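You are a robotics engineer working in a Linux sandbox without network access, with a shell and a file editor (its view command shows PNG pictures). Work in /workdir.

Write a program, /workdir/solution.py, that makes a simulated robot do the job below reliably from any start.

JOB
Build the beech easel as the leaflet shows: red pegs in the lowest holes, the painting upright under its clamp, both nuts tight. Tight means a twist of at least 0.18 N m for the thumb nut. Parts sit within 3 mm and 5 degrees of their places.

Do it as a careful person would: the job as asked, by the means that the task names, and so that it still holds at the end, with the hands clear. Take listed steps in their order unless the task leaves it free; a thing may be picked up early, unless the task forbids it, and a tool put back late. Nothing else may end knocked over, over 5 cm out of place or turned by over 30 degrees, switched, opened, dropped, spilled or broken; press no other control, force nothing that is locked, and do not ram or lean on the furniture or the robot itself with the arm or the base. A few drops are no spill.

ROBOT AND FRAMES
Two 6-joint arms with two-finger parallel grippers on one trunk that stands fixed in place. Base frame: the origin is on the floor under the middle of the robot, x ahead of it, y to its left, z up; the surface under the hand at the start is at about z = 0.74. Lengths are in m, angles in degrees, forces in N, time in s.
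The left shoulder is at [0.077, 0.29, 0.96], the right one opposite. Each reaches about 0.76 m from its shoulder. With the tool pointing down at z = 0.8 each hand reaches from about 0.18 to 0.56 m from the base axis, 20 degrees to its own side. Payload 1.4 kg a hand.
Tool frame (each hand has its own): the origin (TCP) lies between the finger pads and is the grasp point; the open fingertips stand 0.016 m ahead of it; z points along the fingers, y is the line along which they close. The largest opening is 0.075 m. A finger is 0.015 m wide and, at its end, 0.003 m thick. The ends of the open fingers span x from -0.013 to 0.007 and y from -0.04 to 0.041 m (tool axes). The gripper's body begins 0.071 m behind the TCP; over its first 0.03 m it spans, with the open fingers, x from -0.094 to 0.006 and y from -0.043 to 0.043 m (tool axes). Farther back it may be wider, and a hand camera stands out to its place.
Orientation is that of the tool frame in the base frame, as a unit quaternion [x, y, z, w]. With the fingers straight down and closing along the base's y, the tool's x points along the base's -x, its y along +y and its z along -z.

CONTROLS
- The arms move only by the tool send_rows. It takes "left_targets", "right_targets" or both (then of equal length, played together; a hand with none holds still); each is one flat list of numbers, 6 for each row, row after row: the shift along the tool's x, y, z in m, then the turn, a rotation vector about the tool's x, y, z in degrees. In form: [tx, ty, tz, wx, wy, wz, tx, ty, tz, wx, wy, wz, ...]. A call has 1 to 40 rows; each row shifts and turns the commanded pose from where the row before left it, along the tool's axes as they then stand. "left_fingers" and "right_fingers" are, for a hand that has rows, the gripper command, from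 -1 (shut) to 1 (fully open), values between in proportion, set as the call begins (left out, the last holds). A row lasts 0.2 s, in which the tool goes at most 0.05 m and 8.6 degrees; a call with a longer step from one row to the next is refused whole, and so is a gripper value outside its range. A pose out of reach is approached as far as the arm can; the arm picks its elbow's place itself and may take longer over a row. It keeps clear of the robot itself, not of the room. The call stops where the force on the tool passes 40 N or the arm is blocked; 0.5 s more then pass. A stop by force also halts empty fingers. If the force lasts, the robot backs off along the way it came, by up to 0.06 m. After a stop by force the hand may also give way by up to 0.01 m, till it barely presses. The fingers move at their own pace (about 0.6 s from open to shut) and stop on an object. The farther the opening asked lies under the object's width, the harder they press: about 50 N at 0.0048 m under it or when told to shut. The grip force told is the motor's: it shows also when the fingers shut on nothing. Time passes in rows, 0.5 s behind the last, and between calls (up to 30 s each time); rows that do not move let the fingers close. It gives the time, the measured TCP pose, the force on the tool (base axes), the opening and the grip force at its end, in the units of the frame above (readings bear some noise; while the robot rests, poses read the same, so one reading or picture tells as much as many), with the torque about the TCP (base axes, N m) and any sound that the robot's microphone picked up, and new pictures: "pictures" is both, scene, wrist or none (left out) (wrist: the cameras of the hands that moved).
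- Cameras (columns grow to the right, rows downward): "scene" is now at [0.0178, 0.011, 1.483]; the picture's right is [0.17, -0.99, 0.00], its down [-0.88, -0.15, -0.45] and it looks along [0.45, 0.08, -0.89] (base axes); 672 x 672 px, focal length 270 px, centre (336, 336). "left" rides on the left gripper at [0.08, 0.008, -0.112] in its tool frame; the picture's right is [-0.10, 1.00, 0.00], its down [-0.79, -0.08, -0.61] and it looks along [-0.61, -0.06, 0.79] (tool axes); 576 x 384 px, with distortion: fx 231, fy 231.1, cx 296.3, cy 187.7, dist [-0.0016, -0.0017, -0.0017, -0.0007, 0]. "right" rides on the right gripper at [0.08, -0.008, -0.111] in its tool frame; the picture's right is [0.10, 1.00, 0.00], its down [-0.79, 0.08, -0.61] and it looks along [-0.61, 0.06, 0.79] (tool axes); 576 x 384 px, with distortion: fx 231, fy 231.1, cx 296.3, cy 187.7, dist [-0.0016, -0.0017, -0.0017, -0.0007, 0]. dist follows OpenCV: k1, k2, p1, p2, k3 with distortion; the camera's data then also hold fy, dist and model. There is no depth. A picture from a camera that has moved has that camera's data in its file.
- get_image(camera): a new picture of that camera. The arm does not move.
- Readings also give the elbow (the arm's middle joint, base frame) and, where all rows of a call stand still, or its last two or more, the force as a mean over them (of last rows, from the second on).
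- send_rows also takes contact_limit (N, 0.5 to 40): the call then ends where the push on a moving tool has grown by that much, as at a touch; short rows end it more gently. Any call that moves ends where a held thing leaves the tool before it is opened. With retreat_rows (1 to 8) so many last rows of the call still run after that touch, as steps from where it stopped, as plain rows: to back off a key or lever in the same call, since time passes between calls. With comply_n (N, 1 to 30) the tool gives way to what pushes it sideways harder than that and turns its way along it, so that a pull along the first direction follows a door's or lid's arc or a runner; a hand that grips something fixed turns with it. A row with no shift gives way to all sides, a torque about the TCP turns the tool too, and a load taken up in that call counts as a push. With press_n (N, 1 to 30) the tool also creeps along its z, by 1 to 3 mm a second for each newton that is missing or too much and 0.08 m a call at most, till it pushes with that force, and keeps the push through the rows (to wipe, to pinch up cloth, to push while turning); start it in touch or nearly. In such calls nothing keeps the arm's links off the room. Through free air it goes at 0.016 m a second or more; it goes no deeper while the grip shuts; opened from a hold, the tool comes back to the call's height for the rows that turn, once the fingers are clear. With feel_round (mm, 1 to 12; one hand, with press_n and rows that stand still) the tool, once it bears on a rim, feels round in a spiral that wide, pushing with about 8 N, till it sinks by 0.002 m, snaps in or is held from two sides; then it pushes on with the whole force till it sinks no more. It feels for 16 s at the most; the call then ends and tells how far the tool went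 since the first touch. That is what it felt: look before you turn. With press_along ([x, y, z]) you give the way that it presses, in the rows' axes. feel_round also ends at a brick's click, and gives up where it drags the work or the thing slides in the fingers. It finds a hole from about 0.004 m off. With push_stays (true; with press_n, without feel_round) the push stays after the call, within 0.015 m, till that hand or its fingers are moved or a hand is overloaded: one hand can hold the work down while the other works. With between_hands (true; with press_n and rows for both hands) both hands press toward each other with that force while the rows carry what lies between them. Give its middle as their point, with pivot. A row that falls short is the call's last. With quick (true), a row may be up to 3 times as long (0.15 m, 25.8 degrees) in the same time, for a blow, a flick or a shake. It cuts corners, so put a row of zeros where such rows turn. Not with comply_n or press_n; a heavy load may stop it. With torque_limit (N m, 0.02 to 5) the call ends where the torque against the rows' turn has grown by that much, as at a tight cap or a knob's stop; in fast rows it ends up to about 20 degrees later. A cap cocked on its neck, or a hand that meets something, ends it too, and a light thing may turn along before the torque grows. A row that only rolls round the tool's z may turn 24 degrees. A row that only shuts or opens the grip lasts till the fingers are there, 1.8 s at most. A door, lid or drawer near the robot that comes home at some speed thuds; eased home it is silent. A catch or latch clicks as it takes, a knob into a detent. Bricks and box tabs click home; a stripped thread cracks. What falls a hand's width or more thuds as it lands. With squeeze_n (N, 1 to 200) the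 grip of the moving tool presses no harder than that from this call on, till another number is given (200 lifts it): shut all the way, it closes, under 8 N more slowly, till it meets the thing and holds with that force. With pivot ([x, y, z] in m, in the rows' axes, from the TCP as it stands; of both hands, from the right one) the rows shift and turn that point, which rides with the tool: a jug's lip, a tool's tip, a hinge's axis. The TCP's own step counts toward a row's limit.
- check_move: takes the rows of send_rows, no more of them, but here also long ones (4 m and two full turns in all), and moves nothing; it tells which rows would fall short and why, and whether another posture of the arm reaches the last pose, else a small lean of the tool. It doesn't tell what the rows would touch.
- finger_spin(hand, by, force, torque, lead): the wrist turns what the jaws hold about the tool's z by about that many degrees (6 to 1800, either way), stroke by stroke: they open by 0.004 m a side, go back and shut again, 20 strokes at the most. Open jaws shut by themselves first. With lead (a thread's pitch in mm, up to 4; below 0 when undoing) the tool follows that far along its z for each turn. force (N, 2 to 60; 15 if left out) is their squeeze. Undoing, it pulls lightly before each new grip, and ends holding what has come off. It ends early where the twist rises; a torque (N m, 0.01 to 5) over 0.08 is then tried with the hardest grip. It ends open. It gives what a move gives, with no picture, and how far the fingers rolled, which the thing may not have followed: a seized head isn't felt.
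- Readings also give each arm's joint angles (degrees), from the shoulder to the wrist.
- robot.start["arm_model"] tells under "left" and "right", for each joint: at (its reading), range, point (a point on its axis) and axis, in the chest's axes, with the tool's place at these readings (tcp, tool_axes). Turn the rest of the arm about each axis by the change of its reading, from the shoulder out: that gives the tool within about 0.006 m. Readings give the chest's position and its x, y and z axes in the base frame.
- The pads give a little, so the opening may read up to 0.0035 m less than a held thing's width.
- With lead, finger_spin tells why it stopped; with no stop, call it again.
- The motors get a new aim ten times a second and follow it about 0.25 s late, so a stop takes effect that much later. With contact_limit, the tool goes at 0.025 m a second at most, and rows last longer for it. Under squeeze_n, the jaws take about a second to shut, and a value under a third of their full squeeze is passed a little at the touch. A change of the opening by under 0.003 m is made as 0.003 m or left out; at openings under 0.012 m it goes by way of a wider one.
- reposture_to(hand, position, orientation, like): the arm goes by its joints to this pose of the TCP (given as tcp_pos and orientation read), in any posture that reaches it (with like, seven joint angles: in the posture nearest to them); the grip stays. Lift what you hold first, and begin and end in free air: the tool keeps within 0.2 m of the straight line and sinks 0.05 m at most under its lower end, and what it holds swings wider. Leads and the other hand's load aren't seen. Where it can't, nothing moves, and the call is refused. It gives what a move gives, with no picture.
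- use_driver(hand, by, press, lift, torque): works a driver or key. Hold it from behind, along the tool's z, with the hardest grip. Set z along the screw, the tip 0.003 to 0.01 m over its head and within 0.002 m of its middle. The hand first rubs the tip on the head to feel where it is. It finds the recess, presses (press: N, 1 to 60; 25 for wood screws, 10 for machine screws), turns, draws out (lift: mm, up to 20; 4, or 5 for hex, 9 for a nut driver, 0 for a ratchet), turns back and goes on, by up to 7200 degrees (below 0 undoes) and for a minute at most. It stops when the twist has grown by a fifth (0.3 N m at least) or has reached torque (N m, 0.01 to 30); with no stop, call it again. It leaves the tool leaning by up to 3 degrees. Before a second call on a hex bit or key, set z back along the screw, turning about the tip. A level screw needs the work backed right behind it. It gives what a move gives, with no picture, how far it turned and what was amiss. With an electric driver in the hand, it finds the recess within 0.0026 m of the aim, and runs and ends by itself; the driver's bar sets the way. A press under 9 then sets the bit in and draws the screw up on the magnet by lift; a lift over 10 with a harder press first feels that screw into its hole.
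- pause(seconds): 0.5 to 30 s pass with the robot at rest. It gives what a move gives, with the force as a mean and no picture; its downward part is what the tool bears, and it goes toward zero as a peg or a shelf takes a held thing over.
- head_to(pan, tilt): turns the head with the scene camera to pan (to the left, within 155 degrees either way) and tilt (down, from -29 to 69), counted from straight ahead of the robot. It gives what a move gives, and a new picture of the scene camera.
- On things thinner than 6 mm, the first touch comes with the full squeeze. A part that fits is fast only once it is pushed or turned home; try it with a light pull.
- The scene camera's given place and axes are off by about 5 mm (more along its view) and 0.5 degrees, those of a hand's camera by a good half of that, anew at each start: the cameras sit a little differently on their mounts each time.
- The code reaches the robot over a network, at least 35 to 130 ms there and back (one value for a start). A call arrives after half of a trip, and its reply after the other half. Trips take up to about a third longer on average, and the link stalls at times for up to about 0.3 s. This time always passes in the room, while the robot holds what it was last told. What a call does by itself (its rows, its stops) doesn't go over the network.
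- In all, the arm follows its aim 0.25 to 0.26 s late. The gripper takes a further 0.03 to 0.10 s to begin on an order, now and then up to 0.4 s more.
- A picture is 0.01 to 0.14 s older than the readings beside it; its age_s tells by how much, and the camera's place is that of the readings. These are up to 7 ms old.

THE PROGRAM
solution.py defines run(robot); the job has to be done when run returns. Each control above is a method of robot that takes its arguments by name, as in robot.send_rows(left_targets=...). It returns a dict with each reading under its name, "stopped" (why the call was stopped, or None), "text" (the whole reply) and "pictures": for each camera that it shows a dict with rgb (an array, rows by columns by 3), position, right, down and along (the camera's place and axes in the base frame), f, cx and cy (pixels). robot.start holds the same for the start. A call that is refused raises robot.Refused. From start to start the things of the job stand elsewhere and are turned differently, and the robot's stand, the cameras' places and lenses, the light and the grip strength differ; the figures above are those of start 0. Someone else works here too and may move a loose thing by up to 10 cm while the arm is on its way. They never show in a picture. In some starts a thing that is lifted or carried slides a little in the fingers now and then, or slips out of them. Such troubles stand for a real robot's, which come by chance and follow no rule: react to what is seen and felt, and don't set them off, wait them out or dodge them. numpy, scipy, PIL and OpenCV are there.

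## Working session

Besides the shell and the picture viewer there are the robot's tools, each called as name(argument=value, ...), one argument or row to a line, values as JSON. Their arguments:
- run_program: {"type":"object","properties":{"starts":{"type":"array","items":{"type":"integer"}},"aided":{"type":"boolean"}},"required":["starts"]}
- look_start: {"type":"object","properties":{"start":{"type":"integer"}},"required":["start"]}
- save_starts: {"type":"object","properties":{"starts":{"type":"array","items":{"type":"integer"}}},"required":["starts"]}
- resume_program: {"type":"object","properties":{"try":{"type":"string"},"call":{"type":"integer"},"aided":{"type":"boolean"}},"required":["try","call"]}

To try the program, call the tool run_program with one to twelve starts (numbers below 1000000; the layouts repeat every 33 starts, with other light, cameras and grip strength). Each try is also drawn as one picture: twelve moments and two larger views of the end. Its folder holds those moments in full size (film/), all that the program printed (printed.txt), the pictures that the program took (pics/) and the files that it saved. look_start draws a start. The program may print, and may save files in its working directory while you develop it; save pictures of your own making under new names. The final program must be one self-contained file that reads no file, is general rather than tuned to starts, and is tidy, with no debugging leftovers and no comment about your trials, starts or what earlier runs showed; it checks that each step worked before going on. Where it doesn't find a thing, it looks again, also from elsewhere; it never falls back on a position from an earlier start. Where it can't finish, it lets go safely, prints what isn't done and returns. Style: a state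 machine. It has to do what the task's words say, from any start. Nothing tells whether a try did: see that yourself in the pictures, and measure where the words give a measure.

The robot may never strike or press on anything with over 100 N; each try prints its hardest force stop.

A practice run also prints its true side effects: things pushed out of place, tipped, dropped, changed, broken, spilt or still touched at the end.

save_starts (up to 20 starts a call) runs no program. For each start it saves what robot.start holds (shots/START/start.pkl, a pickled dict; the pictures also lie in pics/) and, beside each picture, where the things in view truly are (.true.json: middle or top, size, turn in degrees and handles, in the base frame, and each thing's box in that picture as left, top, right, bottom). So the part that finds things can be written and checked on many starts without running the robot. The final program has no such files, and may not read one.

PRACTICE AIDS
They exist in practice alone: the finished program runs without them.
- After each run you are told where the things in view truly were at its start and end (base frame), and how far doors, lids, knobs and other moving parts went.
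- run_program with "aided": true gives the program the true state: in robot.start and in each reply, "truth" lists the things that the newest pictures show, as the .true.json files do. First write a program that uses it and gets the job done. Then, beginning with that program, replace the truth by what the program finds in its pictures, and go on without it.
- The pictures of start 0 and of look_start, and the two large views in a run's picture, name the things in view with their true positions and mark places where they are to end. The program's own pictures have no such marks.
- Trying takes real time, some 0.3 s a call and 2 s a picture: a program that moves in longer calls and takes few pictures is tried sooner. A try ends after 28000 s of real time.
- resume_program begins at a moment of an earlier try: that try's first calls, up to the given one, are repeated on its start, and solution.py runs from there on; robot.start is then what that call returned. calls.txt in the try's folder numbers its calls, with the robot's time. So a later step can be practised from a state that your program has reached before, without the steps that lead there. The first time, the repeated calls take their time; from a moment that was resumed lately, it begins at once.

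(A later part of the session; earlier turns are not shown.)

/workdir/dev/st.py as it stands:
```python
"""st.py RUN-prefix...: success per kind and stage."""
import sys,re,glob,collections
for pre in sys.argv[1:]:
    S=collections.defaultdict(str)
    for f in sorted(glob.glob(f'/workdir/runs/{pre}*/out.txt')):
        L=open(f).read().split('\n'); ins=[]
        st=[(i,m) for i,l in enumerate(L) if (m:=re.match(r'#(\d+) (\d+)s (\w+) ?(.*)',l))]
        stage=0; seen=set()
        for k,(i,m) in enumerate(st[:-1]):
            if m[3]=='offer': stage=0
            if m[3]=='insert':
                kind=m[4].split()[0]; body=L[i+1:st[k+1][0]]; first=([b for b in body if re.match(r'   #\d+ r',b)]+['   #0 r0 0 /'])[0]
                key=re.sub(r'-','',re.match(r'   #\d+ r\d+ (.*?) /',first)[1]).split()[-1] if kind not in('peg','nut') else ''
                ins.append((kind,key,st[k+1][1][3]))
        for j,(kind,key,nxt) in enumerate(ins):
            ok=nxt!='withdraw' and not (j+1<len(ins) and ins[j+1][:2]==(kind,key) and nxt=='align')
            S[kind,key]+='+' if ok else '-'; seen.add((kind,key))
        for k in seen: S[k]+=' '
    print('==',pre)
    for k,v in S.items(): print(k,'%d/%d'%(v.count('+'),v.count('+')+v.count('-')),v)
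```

run_program(
  starts=[1,2,3,6,7,8,9,10,11,12,13,14],
  aided=true,
)

```text
start 1: the program ran to its end; ended at 831 s after 374 calls; force stops 0; side effects: ea tray is still touched; picture: runs/041_start1/film.png
truly, at the start (base frame, m): easel sill middle [0.465, 0.065, 0.754], turned 43.0 degrees; easel foot middle [0.406, 0.19, 0.754], turned -100.0 degrees; easel foot middle [0.389, -0.092, 0.754], turned -63.0 degrees; dipper rail middle [0.191, 0.054, 0.754], turned -76.0 degrees; dipper cup middle [0.293, -0.179, 0.757], turned 167.0 degrees; easel upright middle [0.411, 0.25, 0.752], turned -90.0 degrees; ledge peg middle [0.278, 0.145, 0.748], turned -90.0 degrees; easel upright middle [0.396, 0.285, 0.752], turned -90.0 degrees; ledge peg middle [0.212, 0.226, 0.748], turned -68.0 degrees; easel ledge middle [0.452, -0.194, 0.751], turned -176.0 degrees; small canvas painting middle [0.476, 0.45, 0.79], turned -14.0 degrees; canvas clamp middle [0.436, -0.335, 0.751], turned 136.0 degrees; head rail middle [0.455, 0.391, 0.746], turned 4.0 degrees; thumb nut middle [0.259, -0.381, 0.749], turned 100.0 degrees; thumb nut middle [0.303, 0.087, 0.749], turned 176.0 degrees; leaflet middle [0.691, -0.045, 0.873], turned -82.0 degrees
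truly, at the end (base frame, m): easel sill middle [0.274, -0.12, 0.754], turned -98.0 degrees; easel foot middle [0.334, -0.073, 0.754], turned 82.0 degrees; easel foot middle [0.319, -0.184, 0.754], turned 82.0 degrees; dipper rail middle [0.41, -0.14, 0.759], turned 82.0 degrees; dipper cup middle [0.249, -0.298, 0.757], turned 152.0 degrees; easel upright middle [0.411, 0.25, 0.752], turned -90.0 degrees; ledge peg middle [0.278, 0.145, 0.748], turned -90.0 degrees; easel upright middle [0.396, 0.285, 0.752], turned -90.0 degrees; ledge peg middle [0.212, 0.226, 0.748], turned -68.0 degrees; easel ledge middle [0.523, -0.201, 0.751], turned 80.0 degrees; canvas clamp middle [0.436, -0.335, 0.751], turned 136.0 degrees; head rail middle [0.455, 0.391, 0.746], turned 4.0 degrees; thumb nut middle [0.259, -0.381, 0.749], turned 100.0 degrees; thumb nut middle [0.303, 0.087, 0.749], turned 176.0 degrees; leaflet middle [0.691, -0.045, 0.873], turned -82.0 degrees
CAP
WALL 1728 cpu 145 {'call': 860, 'pic': 575}
VERDICT foot -1,0,0 | foot -1,0,0 | dipp -1,0,2

start 2: the program ran to its end; ended at 583 s after 211 calls; force stops 0; side effects: none; picture: runs/041_start2/film.png
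truly, at the start (base frame, m): easel sill middle [0.667, -0.086, 0.754], turned 103.0 degrees; easel foot middle [0.543, 0.064, 0.754], turned -77.0 degrees; easel foot middle [0.528, -0.103, 0.754], turned -16.0 degrees; dipper rail middle [0.415, -0.105, 0.754], turned -83.0 degrees; dipper cup middle [0.473, -0.386, 0.757], turned -108.0 degrees; easel upright middle [0.602, 0.128, 0.752], turned -87.0 degrees; ledge peg middle [0.407, 0.046, 0.748], turned -115.0 degrees; easel upright middle [0.536, 0.182, 0.752], turned -91.0 degrees; ledge peg middle [0.394, 0.095, 0.748], turned -66.0 degrees; easel ledge middle [0.481, -0.257, 0.751], turned -169.0 degrees; small canvas painting middle [0.653, 0.321, 0.79], turned -17.0 degrees; canvas clamp middle [0.59, -0.369, 0.751], turned 175.0 degrees; head rail middle [0.597, 0.244, 0.746], turned -174.0 degrees; thumb nut middle [0.398, -0.365, 0.749], turned 171.0 degrees; thumb nut middle [0.566, -0.456, 0.749], turned -68.0 degrees
truly, at the end (base frame, m): easel sill middle [0.48, -0.327, 0.754], turned -149.0 degrees; easel foot middle [0.405, -0.31, 0.754], turned -149.0 degrees; easel foot middle [0.513, -0.082, 0.752], turned 50.0 degrees; dipper rail middle [0.437, -0.506, 0.754], turned -120.0 degrees; dipper cup middle [0.531, -0.505, 0.757], turned -15.0 degrees; easel upright middle [0.38, 0.268, 0.752], turned -10.0 degrees; ledge peg middle [0.407, 0.046, 0.748], turned -115.0 degrees; easel upright middle [0.536, 0.182, 0.752], turned -91.0 degrees; ledge peg middle [0.394, 0.095, 0.748], turned -66.0 degrees; easel ledge middle [0.56, -0.578, 0.751], turned -160.0 degrees; small canvas painting middle [0.653, 0.321, 0.79], turned -17.0 degrees; canvas clamp middle [0.408, -0.056, 0.751],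 turned 120.0 degrees; head rail middle [0.597, 0.244, 0.746], turned -174.0 degrees; thumb nut middle [0.557, -0.404, 0.749], turned -99.0 degrees; thumb nut middle [0.566, -0.456, 0.749], turned -68.0 degrees; leaflet middle [0.902, -0.111, 0.873], turned -89.0 degrees
Trouble: the right arm stopped: stopped in row 5 (right hand): the held thing left the tool; the commanded pose is now the measured one.
Trouble: no way to take the foot.
WALL 1006 cpu 107 {'call': 369, 'pic': 421}
VERDICT foot 0,0,0

start 3: the program ran to its end; ended at 898 s after 350 calls; force stops 0; side effects: ea post1 is still touched; picture: runs/041_start3/film.png
truly, at the start (base frame, m): easel sill middle [0.44, -0.038, 0.754], turned -166.0 degrees; easel foot middle [0.417, 0.198, 0.754], turned 78.0 degrees; easel foot middle [0.559, -0.313, 0.754], turned 145.0 degrees; dipper rail middle [0.359, 0.067, 0.754], turned 180.0 degrees; dipper cup middle [0.324, -0.288, 0.757], turned -111.0 degrees; easel upright middle [0.47, 0.133, 0.752], turned -91.0 degrees; ledge peg middle [0.251, 0.169, 0.748], turned -83.0 degrees; easel upright middle [0.528, 0.314, 0.752], turned -74.0 degrees; ledge peg middle [0.238, 0.206, 0.748], turned -86.0 degrees; easel ledge middle [0.434, -0.171, 0.751], turned 0.0 degrees; small canvas painting middle [0.44, 0.408, 0.79], turned -25.0 degrees; canvas clamp middle [0.431, -0.337, 0.751], turned -93.0 degrees; head rail middle [0.591, 0.497, 0.746], turned 162.0 degrees; thumb nut middle [0.261, -0.114, 0.749], turned -136.0 degrees; thumb nut middle [0.281, -0.232, 0.749], turned -82.0 degrees
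truly, at the end (base frame, m): easel sill middle [0.269, -0.101, 0.754], turned -91.0 degrees; easel foot middle [0.323, -0.046, 0.754], turned 89.0 degrees; easel foot middle [0.32, -0.158, 0.754], turned 89.0 degrees; dipper rail middle [0.405, -0.103, 0.757], turned 89.0 degrees; dipper cup middle [0.44, -0.217, 0.757], turned 75.0 degrees; easel upright middle [0.303, -0.157, 0.868], turned -90.0 degrees; ledge peg middle [0.251, 0.169, 0.748], turned -83.0 degrees; easel upright middle [0.309, -0.04, 0.877], turned -91.0 degrees; ledge peg middle [0.238, 0.206, 0.748], turned -86.0 degrees; easel ledge middle [0.343, -0.439, 0.751], turned -61.0 degrees; canvas clamp middle [0.431, -0.337, 0.751], turned -93.0 degrees; thumb nut middle [0.312, -0.264, 0.749], turned -77.0 degrees; thumb nut middle [0.238, -0.289, 0.749], turned 98.0 degrees; leaflet middle [0.749, -0.033, 0.873], turned -89.0 degrees
Trouble: the right arm stopped: out of reach.
CAP
WALL 1734 cpu 189 {'call': 755, 'pic': 659}
VERDICT foot 0,0,0 | foot 0,1,0 | dipp 0,2,0 t2 | upri 1,1,-1 | upri 6,-3,9 t3

start 6: the program ran to its end; ended at 875 s after 328 calls; force stops 0; side effects: ea post1 is still touched; picture: runs/041_start6/film.png
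truly, at the start (base frame, m): easel sill middle [0.592, -0.063, 0.754], turned 122.0 degrees; easel foot middle [0.457, 0.07, 0.754], turned -85.0 degrees; easel foot middle [0.585, -0.228, 0.754], turned -97.0 degrees; dipper rail middle [0.413, -0.062, 0.754], turned 134.0 degrees; dipper cup middle [0.389, -0.178, 0.757], turned -97.0 degrees; easel upright middle [0.485, 0.13, 0.752], turned -92.0 degrees; ledge peg middle [0.296, 0.049, 0.748], turned -104.0 degrees; easel upright middle [0.614, 0.209, 0.752], turned -86.0 degrees; ledge peg middle [0.282, 0.135, 0.748], turned -90.0 degrees; easel ledge middle [0.475, -0.326, 0.751], turned -6.0 degrees; small canvas painting middle [0.513, 0.343, 0.79], turned 3.0 degrees; canvas clamp middle [0.553, -0.443, 0.751], turned 154.0 degrees; head rail middle [0.352, 0.243, 0.746], turned -71.0 degrees; thumb nut middle [0.326, -0.221, 0.749], turned -153.0 degrees; thumb nut middle [0.286, -0.093, 0.749], turned -1.0 degrees
truly, at the end (base frame, m): easel sill middle [0.329, -0.101, 0.754], turned 73.0 degrees; easel foot middle [0.363, -0.17, 0.754], turned 73.0 degrees; easel foot middle [0.397, -0.063, 0.754], turned 73.0 degrees; dipper rail middle [0.46, -0.141, 0.758], turned 73.0 degrees; dipper cup middle [0.545, -0.156, 0.757], turned -97.0 degrees; easel upright middle [0.38, -0.058, 0.868], turned -107.0 degrees; ledge peg middle [0.296, 0.049, 0.748], turned -104.0 degrees; easel upright middle [0.373, -0.144, 0.921], turned -106.0 degrees; ledge peg middle [0.282, 0.135, 0.748], turned -90.0 degrees; easel ledge middle [0.475, -0.326, 0.751], turned -6.0 degrees; small canvas painting middle [0.513, 0.343, 0.79], turned 3.0 degrees; canvas clamp middle [0.553, -0.443, 0.751], turned 154.0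 degrees; head rail middle [0.352, 0.243, 0.746], turned -71.0 degrees; thumb nut middle [0.273, -0.252, 0.749], turned -151.0 degrees; thumb nut middle [0.372, -0.404, 0.749], turned 148.0 degrees; leaflet middle [0.795, -0.142, 0.873], turned -88.0 degrees
CAP
WALL 1712 cpu 175 {'call': 829, 'pic': 584}
VERDICT foot 0,1,0 | foot 0,-1,0 | dipp 0,1,1 | upri 0,0,-1

start 7: the program ran to its end; ended at 813 s after 322 calls; force stops 0; side effects: ea post1 is still touched; picture: runs/041_start7/film.png
truly, at the start (base frame, m): easel sill middle [0.569, -0.083, 0.754], turned 28.0 degrees; easel foot middle [0.493, 0.086, 0.754], turned 102.0 degrees; easel foot middle [0.373, -0.103, 0.754], turned 91.0 degrees; dipper rail middle [0.37, -0.006, 0.754], turned -3.0 degrees; dipper cup middle [0.486, -0.183, 0.757], turned 88.0 degrees; easel upright middle [0.495, 0.146, 0.752], turned -89.0 degrees; ledge peg middle [0.4, 0.197, 0.748], turned -71.0 degrees; easel upright middle [0.58, 0.215, 0.752], turned -76.0 degrees; ledge peg middle [0.287, 0.126, 0.748], turned -71.0 degrees; easel ledge middle [0.401, -0.241, 0.751], turned -92.0 degrees; small canvas painting middle [0.547, 0.295, 0.79], turned 7.0 degrees; canvas clamp middle [0.659, -0.414, 0.751], turned 143.0 degrees; head rail middle [0.456, 0.375, 0.746], turned 8.0 degrees; thumb nut middle [0.321, -0.397, 0.749], turned -27.0 degrees; thumb nut middle [0.6, -0.188, 0.749], turned 144.0 degrees
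truly, at the end (base frame, m): easel sill middle [0.329, -0.075, 0.754], turned 71.0 degrees; easel foot middle [0.398, -0.039, 0.754], turned 71.0 degrees; easel foot middle [0.361, -0.145, 0.754], turned 71.0 degrees; dipper rail middle [0.459, -0.119, 0.757], turned 71.0 degrees; dipper cup middle [0.421, -0.275, 0.757], turned 88.0 degrees; easel upright middle [0.382, -0.034, 0.868], turned -109.0 degrees; ledge peg middle [0.4, 0.197, 0.748], turned -71.0 degrees; easel upright middle [0.341, -0.123, 0.898], turned -109.0 degrees; ledge peg middle [0.287, 0.126, 0.748], turned -71.0 degrees; easel ledge middle [0.423, -0.425, 0.751], turned -60.0 degrees; small canvas painting middle [0.547, 0.295, 0.79], turned 7.0 degrees; canvas clamp middle [0.659, -0.414, 0.751], turned 143.0 degrees; head rail middle [0.456, 0.375, 0.746], turned 8.0 degrees; thumb nut middle [0.321, -0.397, 0.749], turned -27.0 degrees; thumb nut middle [0.6, -0.188, 0.749], turned 144.0 degrees; leaflet middle [0.791, -0.105, 0.873], turned -94.0 degrees
CAP
WALL 1704 cpu 164 {'call': 780, 'pic': 628}
VERDICT foot 1,0,0 | foot 0,0,0 | dipp 1,0,0 t2 | upri 0,0,-1 | upri 15,9,30 t2

start 8: the program ran to its end; ended at 938 s after 333 calls; force stops 0; side effects: none; picture: runs/041_start8/film.png
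truly, at the start (base frame, m): easel sill middle [0.548, 0.031, 0.754], turned -152.0 degrees; easel foot middle [0.446, 0.127, 0.754], turned -87.0 degrees; easel foot middle [0.467, -0.08, 0.754], turned -92.0 degrees; dipper rail middle [0.262, -0.071, 0.754], turned -111.0 degrees; dipper cup middle [0.374, 0.06, 0.757], turned 151.0 degrees; easel upright middle [0.428, 0.181, 0.752], turned -94.0 degrees; ledge peg middle [0.245, 0.12, 0.748], turned -103.0 degrees; easel upright middle [0.465, 0.238, 0.752], turned -96.0 degrees; ledge peg middle [0.315, 0.103, 0.748], turned -73.0 degrees; easel ledge middle [0.544, -0.257, 0.751], turned -6.0 degrees; small canvas painting middle [0.522, 0.354, 0.79], turned 2.0 degrees; canvas clamp middle [0.576, -0.394, 0.751], turned -98.0 degrees; head rail middle [0.482, 0.29, 0.746], turned 2.0 degrees; thumb nut middle [0.338, -0.281, 0.749], turned 139.0 degrees; thumb nut middle [0.416, -0.146, 0.749], turned -92.0 degrees
truly, at the end (base frame, m): easel sill middle [0.257, -0.093, 0.754], turned -90.0 degrees; easel foot middle [0.311, -0.038, 0.754], turned 90.0 degrees; easel foot middle [0.31, -0.149, 0.754], turned 90.0 degrees; dipper rail middle [0.394, -0.094, 0.757], turned 90.0 degrees; dipper cup middle [0.374, 0.06, 0.757], turned 151.0 degrees; easel upright middle [0.293, -0.149, 0.868], turned -90.0 degrees; easel upright middle [0.294, -0.037, 0.868], turned -91.0 degrees; ledge peg middle [0.315, 0.103, 0.748], turned -73.0 degrees; easel ledge middle [0.544, -0.257, 0.751], turned -6.0 degrees; small canvas painting middle [0.522, 0.354, 0.79], turned 2.0 degrees; canvas clamp middle [0.576, -0.394, 0.751], turned -98.0 degrees; head rail middle [0.482, 0.29, 0.746], turned 2.0 degrees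; thumb nut middle [0.338, -0.281, 0.749], turned 139.0 degrees; thumb nut middle [0.494, -0.157, 0.749], turned 87.0 degrees
Trouble: the right arm stopped: stopped in row 5 (right hand): the held thing left the tool; the commanded pose is now the measured one.
CAP
WALL 1717 cpu 190 {'call': 769, 'pic': 634}
VERDICT foot -1,-1,0 | foot 0,0,0 | dipp -1,1,0 t3 | upri 0,0,-1 | upri 0,-1,-1

start 9: the program ran to its end; ended at 910 s after 332 calls; force stops 0; side effects: ea post1 is still touched; picture: runs/041_start9/film.png
truly, at the start (base frame, m): easel sill middle [0.516, -0.137, 0.754], turned -114.0 degrees; easel foot middle [0.345, -0.133, 0.754], turned 2.0 degrees; easel foot middle [0.446, -0.337, 0.754], turned -90.0 degrees; dipper rail middle [0.266, -0.2, 0.754], turned 99.0 degrees; dipper cup middle [0.327, -0.469, 0.757], turned -23.0 degrees; easel upright middle [0.47, 0.027, 0.752], turned -80.0 degrees; ledge peg middle [0.28, -0.045, 0.748], turned -77.0 degrees; easel upright middle [0.456, 0.086, 0.752], turned -89.0 degrees; ledge peg middle [0.26, 0.09, 0.748], turned -112.0 degrees; easel ledge middle [0.455, -0.395, 0.751], turned 0.0 degrees; small canvas painting middle [0.539, 0.232, 0.79], turned -36.0 degrees; canvas clamp middle [0.462, -0.479, 0.751], turned -4.0 degrees; head rail middle [0.339, 0.21, 0.746], turned -171.0 degrees; thumb nut middle [0.42, -0.235, 0.749], turned 64.0 degrees; thumb nut middle [0.399, -0.569, 0.749], turned 10.0 degrees
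truly, at the end (base frame, m): easel sill middle [0.281, -0.123, 0.754], turned -99.0 degrees; easel foot middle [0.324, -0.186, 0.754], turned 81.0 degrees; easel foot middle [0.342, -0.076, 0.754], turned 81.0 degrees; dipper rail middle [0.416, -0.144, 0.757], turned 81.0 degrees; dipper cup middle [0.327, -0.469, 0.757], turned -23.0 degrees; easel upright middle [0.307, -0.184, 0.868], turned -98.0 degrees; ledge peg middle [0.291, 0.04, 0.748], turned 80.0 degrees; easel upright middle [0.325, -0.073, 0.869], turned -99.0 degrees; ledge peg middle [0.26, 0.09, 0.748], turned -112.0 degrees; easel ledge middle [0.455, -0.395, 0.751], turned 0.0 degrees; small canvas painting middle [0.539, 0.232, 0.79], turned -36.0 degrees; canvas clamp middle [0.462, -0.479, 0.751], turned -4.0 degrees; thumb nut middle [0.444, -0.281, 0.749], turned 50.0 degrees; thumb nut middle [0.399, -0.569, 0.749], turned 10.0 degrees; leaflet middle [0.744, -0.075, 0.873], turned -87.0 degrees
Trouble: the right arm stopped: stopped in row 5 (right hand): the held thing left the tool; the commanded pose is now the measured one.
CAP
WALL 1709 cpu 171 {'call': 808, 'pic': 603}
VERDICT foot 1,1,0 | foot 0,0,0 | dipp 0,1,0 t2 | upri 0,1,-1 | upri 0,1,1

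start 10: the program ran to its end; ended at 830 s after 316 calls; force stops 0; side effects: none; picture: runs/041_start10/film.png
truly, at the start (base frame, m): easel sill middle [0.52, -0.113, 0.754], turned -84.0 degrees; easel foot middle [0.345, 0.308, 0.754], turned 134.0 degrees; easel foot middle [0.596, -0.124, 0.754], turned -12.0 degrees; dipper rail middle [0.31, -0.108, 0.754], turned 101.0 degrees; dipper cup middle [0.437, -0.116, 0.757], turned 171.0 degrees; easel upright middle [0.529, 0.05, 0.752], turned -72.0 degrees; ledge peg middle [0.41, -0.066, 0.748], turned -94.0 degrees; easel upright middle [0.526, 0.131, 0.752], turned -88.0 degrees; ledge peg middle [0.326, 0.036, 0.748], turned -123.0 degrees; easel ledge middle [0.549, -0.337, 0.751], turned 20.0 degrees; small canvas painting middle [0.62, 0.289, 0.79], turned -21.0 degrees; canvas clamp middle [0.534, -0.507, 0.751], turned -119.0 degrees; head rail middle [0.574, 0.212, 0.746], turned 9.0 degrees; thumb nut middle [0.355, -0.481, 0.749], turned -47.0 degrees; thumb nut middle [0.291, -0.377, 0.749], turned 171.0 degrees
truly, at the end (base frame, m): easel sill middle [0.418, -0.281, 0.754], turned -52.0 degrees; easel foot middle [0.411, -0.358, 0.754], turned -51.0 degrees; easel foot middle [0.342, -0.27, 0.754], turned -52.0 degrees; dipper rail middle [0.31, -0.366, 0.758], turned -52.0 degrees; dipper cup middle [0.437, -0.116, 0.757], turned 171.0 degrees; easel upright middle [0.424, -0.347, 0.868], turned -51.0 degrees; easel upright middle [0.355, -0.259, 0.868], turned -52.0 degrees; ledge peg middle [0.326, 0.036, 0.748], turned -123.0 degrees; easel ledge middle [0.364, -0.569, 0.751], turned -20.0 degrees; small canvas painting middle [0.62, 0.289, 0.79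], turned -21.0 degrees; canvas clamp middle [0.534, -0.507, 0.751], turned -119.0 degrees; head rail middle [0.574, 0.212, 0.746], turned 9.0 degrees; thumb nut middle [0.355, -0.481, 0.749], turned -47.0 degrees; thumb nut middle [0.439, -0.469, 0.749], turned 171.0 degrees
CAP
WALL 1717 cpu 170 {'call': 810, 'pic': 601}
VERDICT foot 0,0,0 | foot 1,0,0 | dipp 0,0,1 | upri 0,0,-1 | upri 0,0,-1

start 11: the program ran to its end; ended at 807 s after 356 calls; force stops 0; side effects: ea post1 is still touched; picture: runs/041_start11/film.png
truly, at the start (base frame, m): easel sill middle [0.538, -0.124, 0.754], turned -17.0 degrees; easel foot middle [0.455, -0.033, 0.754], turned 82.0 degrees; easel foot middle [0.303, -0.49, 0.754], turned 34.0 degrees; dipper rail middle [0.245, -0.113, 0.754], turned -98.0 degrees; dipper cup middle [0.302, -0.289, 0.757], turned -159.0 degrees; easel upright middle [0.47, 0.074, 0.752], turned -90.0 degrees; ledge peg middle [0.315, 0.025, 0.748], turned -67.0 degrees; easel upright middle [0.367, 0.127, 0.752], turned -88.0 degrees; ledge peg middle [0.373, 0.021, 0.748], turned -74.0 degrees; easel ledge middle [0.522, -0.233, 0.751], turned -2.0 degrees; small canvas painting middle [0.496, 0.262, 0.79], turned -2.0 degrees; canvas clamp middle [0.557, -0.35, 0.751], turned -161.0 degrees; head rail middle [0.449, 0.212, 0.746], turned -8.0 degrees; thumb nut middle [0.375, -0.161, 0.749], turned -158.0 degrees; thumb nut middle [0.406, -0.088, 0.749], turned -101.0 degrees
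truly, at the end (base frame, m): easel sill middle [0.288, -0.132, 0.754], turned 69.0 degrees; easel foot middle [0.317, -0.205, 0.754], turned 67.0 degrees; easel foot middle [0.358, -0.1, 0.754], turned 68.0 degrees; dipper rail middle [0.415, -0.184, 0.758], turned 69.0 degrees; dipper cup middle [0.302, -0.289, 0.757], turned -159.0 degrees; easel upright middle [0.47, 0.074, 0.752], turned -90.0 degrees; ledge peg middle [0.315, 0.025, 0.748], turned -67.0 degrees; easel upright middle [0.34, -0.088, 0.877], turned -112.0 degrees; ledge peg middle [0.373, 0.021, 0.748], turned -74.0 degrees; easel ledge middle [0.477, -0.5, 0.751], turned 40.0 degrees; small canvas painting middle [0.496, 0.262, 0.79], turned -2.0 degrees; canvas clamp middle [0.557, -0.35, 0.751], turned -161.0 degrees; head rail middle [0.449, 0.212, 0.746], turned -8.0 degrees; thumb nut middle [0.504, -0.276, 0.749], turned -173.0 degrees; thumb nut middle [0.529, -0.203, 0.749], turned -176.0 degrees; leaflet middle [0.769, -0.12, 0.873], turned -90.0 degrees
CAP
WALL 1736 cpu 169 {'call': 842, 'pic': 591}
VERDICT foot -2,0,0 | foot -1,-1,0 | dipp -3,0,1 | upri 4,4,9 t3

start 12: the program ran to its end; ended at 863 s after 325 calls; force stops 0; side effects: ea post0 is still touched; picture: runs/041_start12/film.png
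truly, at the start (base frame, m): easel sill middle [0.561, 0.025, 0.754], turned -36.0 degrees; easel foot middle [0.378, 0.017, 0.754], turned -54.0 degrees; easel foot middle [0.428, -0.22, 0.754], turned -90.0 degrees; dipper rail middle [0.419, -0.145, 0.754], turned 170.0 degrees; dipper cup middle [0.274, -0.268, 0.757], turned -63.0 degrees; easel upright middle [0.498, 0.136, 0.752], turned -90.0 degrees; ledge peg middle [0.253, 0.093, 0.748], turned -69.0 degrees; easel upright middle [0.464, 0.175, 0.752], turned -92.0 degrees; ledge peg middle [0.279, 0.147, 0.748], turned -127.0 degrees; easel ledge middle [0.498, -0.301, 0.751], turned -14.0 degrees; small canvas painting middle [0.546, 0.339, 0.79], turned -13.0 degrees; canvas clamp middle [0.291, -0.421, 0.751], turned 155.0 degrees; head rail middle [0.393, 0.276, 0.746], turned -177.0 degrees; thumb nut middle [0.217, -0.261, 0.749], turned -99.0 degrees; thumb nut middle [0.556, -0.126, 0.749], turned 72.0 degrees
truly, at the end (base frame, m): easel sill middle [0.281, -0.117, 0.754], turned -100.0 degrees; easel foot middle [0.343, -0.071, 0.754], turned 80.0 degrees; easel foot middle [0.324, -0.181, 0.754], turned 81.0 degrees; dipper rail middle [0.416, -0.14, 0.757], turned 80.0 degrees; dipper cup middle [0.274, -0.268, 0.757], turned -63.0 degrees; easel upright middle [0.315, -0.184, 0.881], turned -99.0 degrees; ledge peg middle [0.253, 0.093, 0.748], turned -69.0 degrees; easel upright middle [0.326, -0.068, 0.868], turned -100.0 degrees; ledge peg middle [0.279, 0.147, 0.748], turned -127.0 degrees; easel ledge middle [0.498, -0.301, 0.751], turned -14.0 degrees; small canvas painting middle [0.546, 0.339, 0.79], turned -13.0 degrees; canvas clamp middle [0.291, -0.421, 0.751], turned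 155.0 degrees; head rail middle [0.393, 0.276, 0.746], turned -177.0 degrees; thumb nut middle [0.217, -0.261, 0.749], turned -99.0 degrees; thumb nut middle [0.556, -0.126, 0.749], turned 72.0 degrees; leaflet middle [0.769, -0.07, 0.873], turned -90.0 degrees
CAP
WALL 1708 cpu 177 {'call': 811, 'pic': 584}
VERDICT foot 0,0,0 | foot 0,0,0 | dipp 1,1,0 t2 | upri -4,-9,13 t5 | upri 0,0,-1

start 13: the program ran to its end; ended at 829 s after 328 calls; force stops 0; side effects: ea post1 is still touched; picture: runs/041_start13/film.png
truly, at the start (base frame, m): easel sill middle [0.472, -0.164, 0.754], turned -1.0 degrees; easel foot middle [0.574, 0.042, 0.754], turned -90.0 degrees; easel foot middle [0.57, -0.034, 0.754], turned -107.0 degrees; dipper rail middle [0.321, -0.046, 0.754], turned 85.0 degrees; dipper cup middle [0.527, -0.285, 0.757], turned 164.0 degrees; easel upright middle [0.511, 0.13, 0.752], turned -83.0 degrees; ledge peg middle [0.342, 0.07, 0.748], turned -75.0 degrees; easel upright middle [0.486, 0.2, 0.752], turned -91.0 degrees; ledge peg middle [0.282, 0.128, 0.748], turned -73.0 degrees; easel ledge middle [0.358, -0.26, 0.751], turned 166.0 degrees; small canvas painting middle [0.537, 0.305, 0.79], turned -21.0 degrees; canvas clamp middle [0.643, -0.469, 0.751], turned 17.0 degrees; head rail middle [0.499, 0.242, 0.746], turned -2.0 degrees; thumb nut middle [0.282, -0.177, 0.749], turned 119.0 degrees; thumb nut middle [0.455, -0.056, 0.749], turned -89.0 degrees
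truly, at the end (base frame, m): easel sill middle [0.403, -0.389, 0.754], turned 39.0 degrees; easel foot middle [0.413, -0.312, 0.754], turned -141.0 degrees; easel foot middle [0.326, -0.383, 0.754], turned -141.0 degrees; dipper rail middle [0.317, -0.283, 0.757], turned -141.0 degrees; dipper cup middle [0.527, -0.285, 0.757], turned 164.0 degrees; easel upright middle [0.423, -0.326, 0.868], turned -142.0 degrees; ledge peg middle [0.342, 0.07, 0.748], turned -75.0 degrees; easel upright middle [0.34, -0.397, 0.881], turned -142.0 degrees; ledge peg middle [0.282, 0.128, 0.748], turned -73.0 degrees; easel ledge middle [0.439, -0.497, 0.751], turned -140.0 degrees; small canvas painting middle [0.537, 0.305, 0.79], turned -21.0 degrees; canvas clamp middle [0.643, -0.469, 0.751], turned 17.0 degrees; head rail middle [0.499, 0.242, 0.746], turned -2.0 degrees; thumb nut middle [0.282, -0.177, 0.749], turned 119.0 degrees; leaflet middle [0.792, -0.107, 0.873], turned -93.0 degrees
CAP
WALL 1723 cpu 160 {'call': 884, 'pic': 561}
VERDICT foot 0,0,0 | foot 0,0,0 | dipp 0,1,0 t2 | upri 1,0,-1 | upri -2,3,13 t2

start 14: the program ran to its end; ended at 805 s after 374 calls; force stops 0; side effects: ea tray is still touched; picture: runs/041_start14/film.png
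truly, at the start (base frame, m): easel sill middle [0.606, -0.098, 0.754], turned 32.0 degrees; easel foot middle [0.619, 0.054, 0.754], turned 63.0 degrees; easel foot middle [0.468, 0.021, 0.754], turned 3.0 degrees; dipper rail middle [0.311, -0.01, 0.754], turned -78.0 degrees; dipper cup middle [0.349, -0.26, 0.757], turned 177.0 degrees; easel upright middle [0.481, 0.19, 0.752], turned -89.0 degrees; ledge peg middle [0.412, 0.068, 0.748], turned -124.0 degrees; easel upright middle [0.522, 0.241, 0.752], turned -89.0 degrees; ledge peg middle [0.43, 0.144, 0.748], turned -75.0 degrees; easel ledge middle [0.494, -0.255, 0.751], turned -2.0 degrees; small canvas painting middle [0.428, 0.377, 0.79], turned -43.0 degrees; canvas clamp middle [0.518, -0.396, 0.751], turned -135.0 degrees; head rail middle [0.591, 0.315, 0.746], turned -169.0 degrees; thumb nut middle [0.298, -0.161, 0.749], turned -90.0 degrees; thumb nut middle [0.411, -0.102, 0.749], turned -2.0 degrees
truly, at the end (base frame, m): easel sill middle [0.31, -0.132, 0.754], turned 74.0 degrees; easel foot middle [0.345, -0.201, 0.754], turned 74.0 degrees; easel foot middle [0.376, -0.093, 0.754], turned 74.0 degrees; dipper rail middle [0.441, -0.17, 0.76], turned 74.0 degrees; dipper cup middle [0.295, -0.386, 0.757], turned -4.0 degrees; easel upright middle [0.481, 0.19, 0.752], turned -89.0 degrees; ledge peg middle [0.412, 0.068, 0.748], turned -124.0 degrees; easel upright middle [0.522, 0.241, 0.752], turned -89.0 degrees; easel ledge middle [0.451, -0.316, 0.751], turned 40.0 degrees; canvas clamp middle [0.518, -0.396, 0.751], turned -135.0 degrees; thumb nut middle [0.299, -0.312, 0.749], turned -105.0 degrees; thumb nut middle [0.378, 0.006, 0.749], turned 164.0 degrees; leaflet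 middle [0.819, -0.02, 0.873], turned -90.0 degrees
CAP
WALL 1719 cpu 147 {'call': 860, 'pic': 589}
VERDICT foot -1,1,0 | foot 0,1,0 | dipp 0,1,3
```

```bash
cd /workdir; python3 dev/st.py 041; ls runs | tail -15; df -h . | tail -1
```

```text
== 041
('foot', '33.3') 23/23 ++ ++ ++ ++ ++ ++ + ++ ++ ++ ++ ++ 
('foot', '19.9') 23/31 ++ +-+ ++ ++ ++ ---++ + -+-+ --++ ++ ++ ++ 
('dipper', '29.5') 14/17 +-+ -+ ++ + + ++ -+ + + + + 
('dipper', '30.5') 14/16 +-+ + ++ + -+ ++ + + + + + 
('dipper', '17') 11/26 -----+ + -----+ + + -----+ + + + + + 
('upright', '24') 15/21 ++ + -+-+ -+-+ ++ + +-- ++ ++ 
040_start7
040_start8
040_start9
041_start1
041_start10
041_start11
041_start12
041_start13
041_start14
041_start2
041_start3
041_start6
041_start7
041_start8
041_start9
/dev/vda        252G  7.8G   74G  10% /
```

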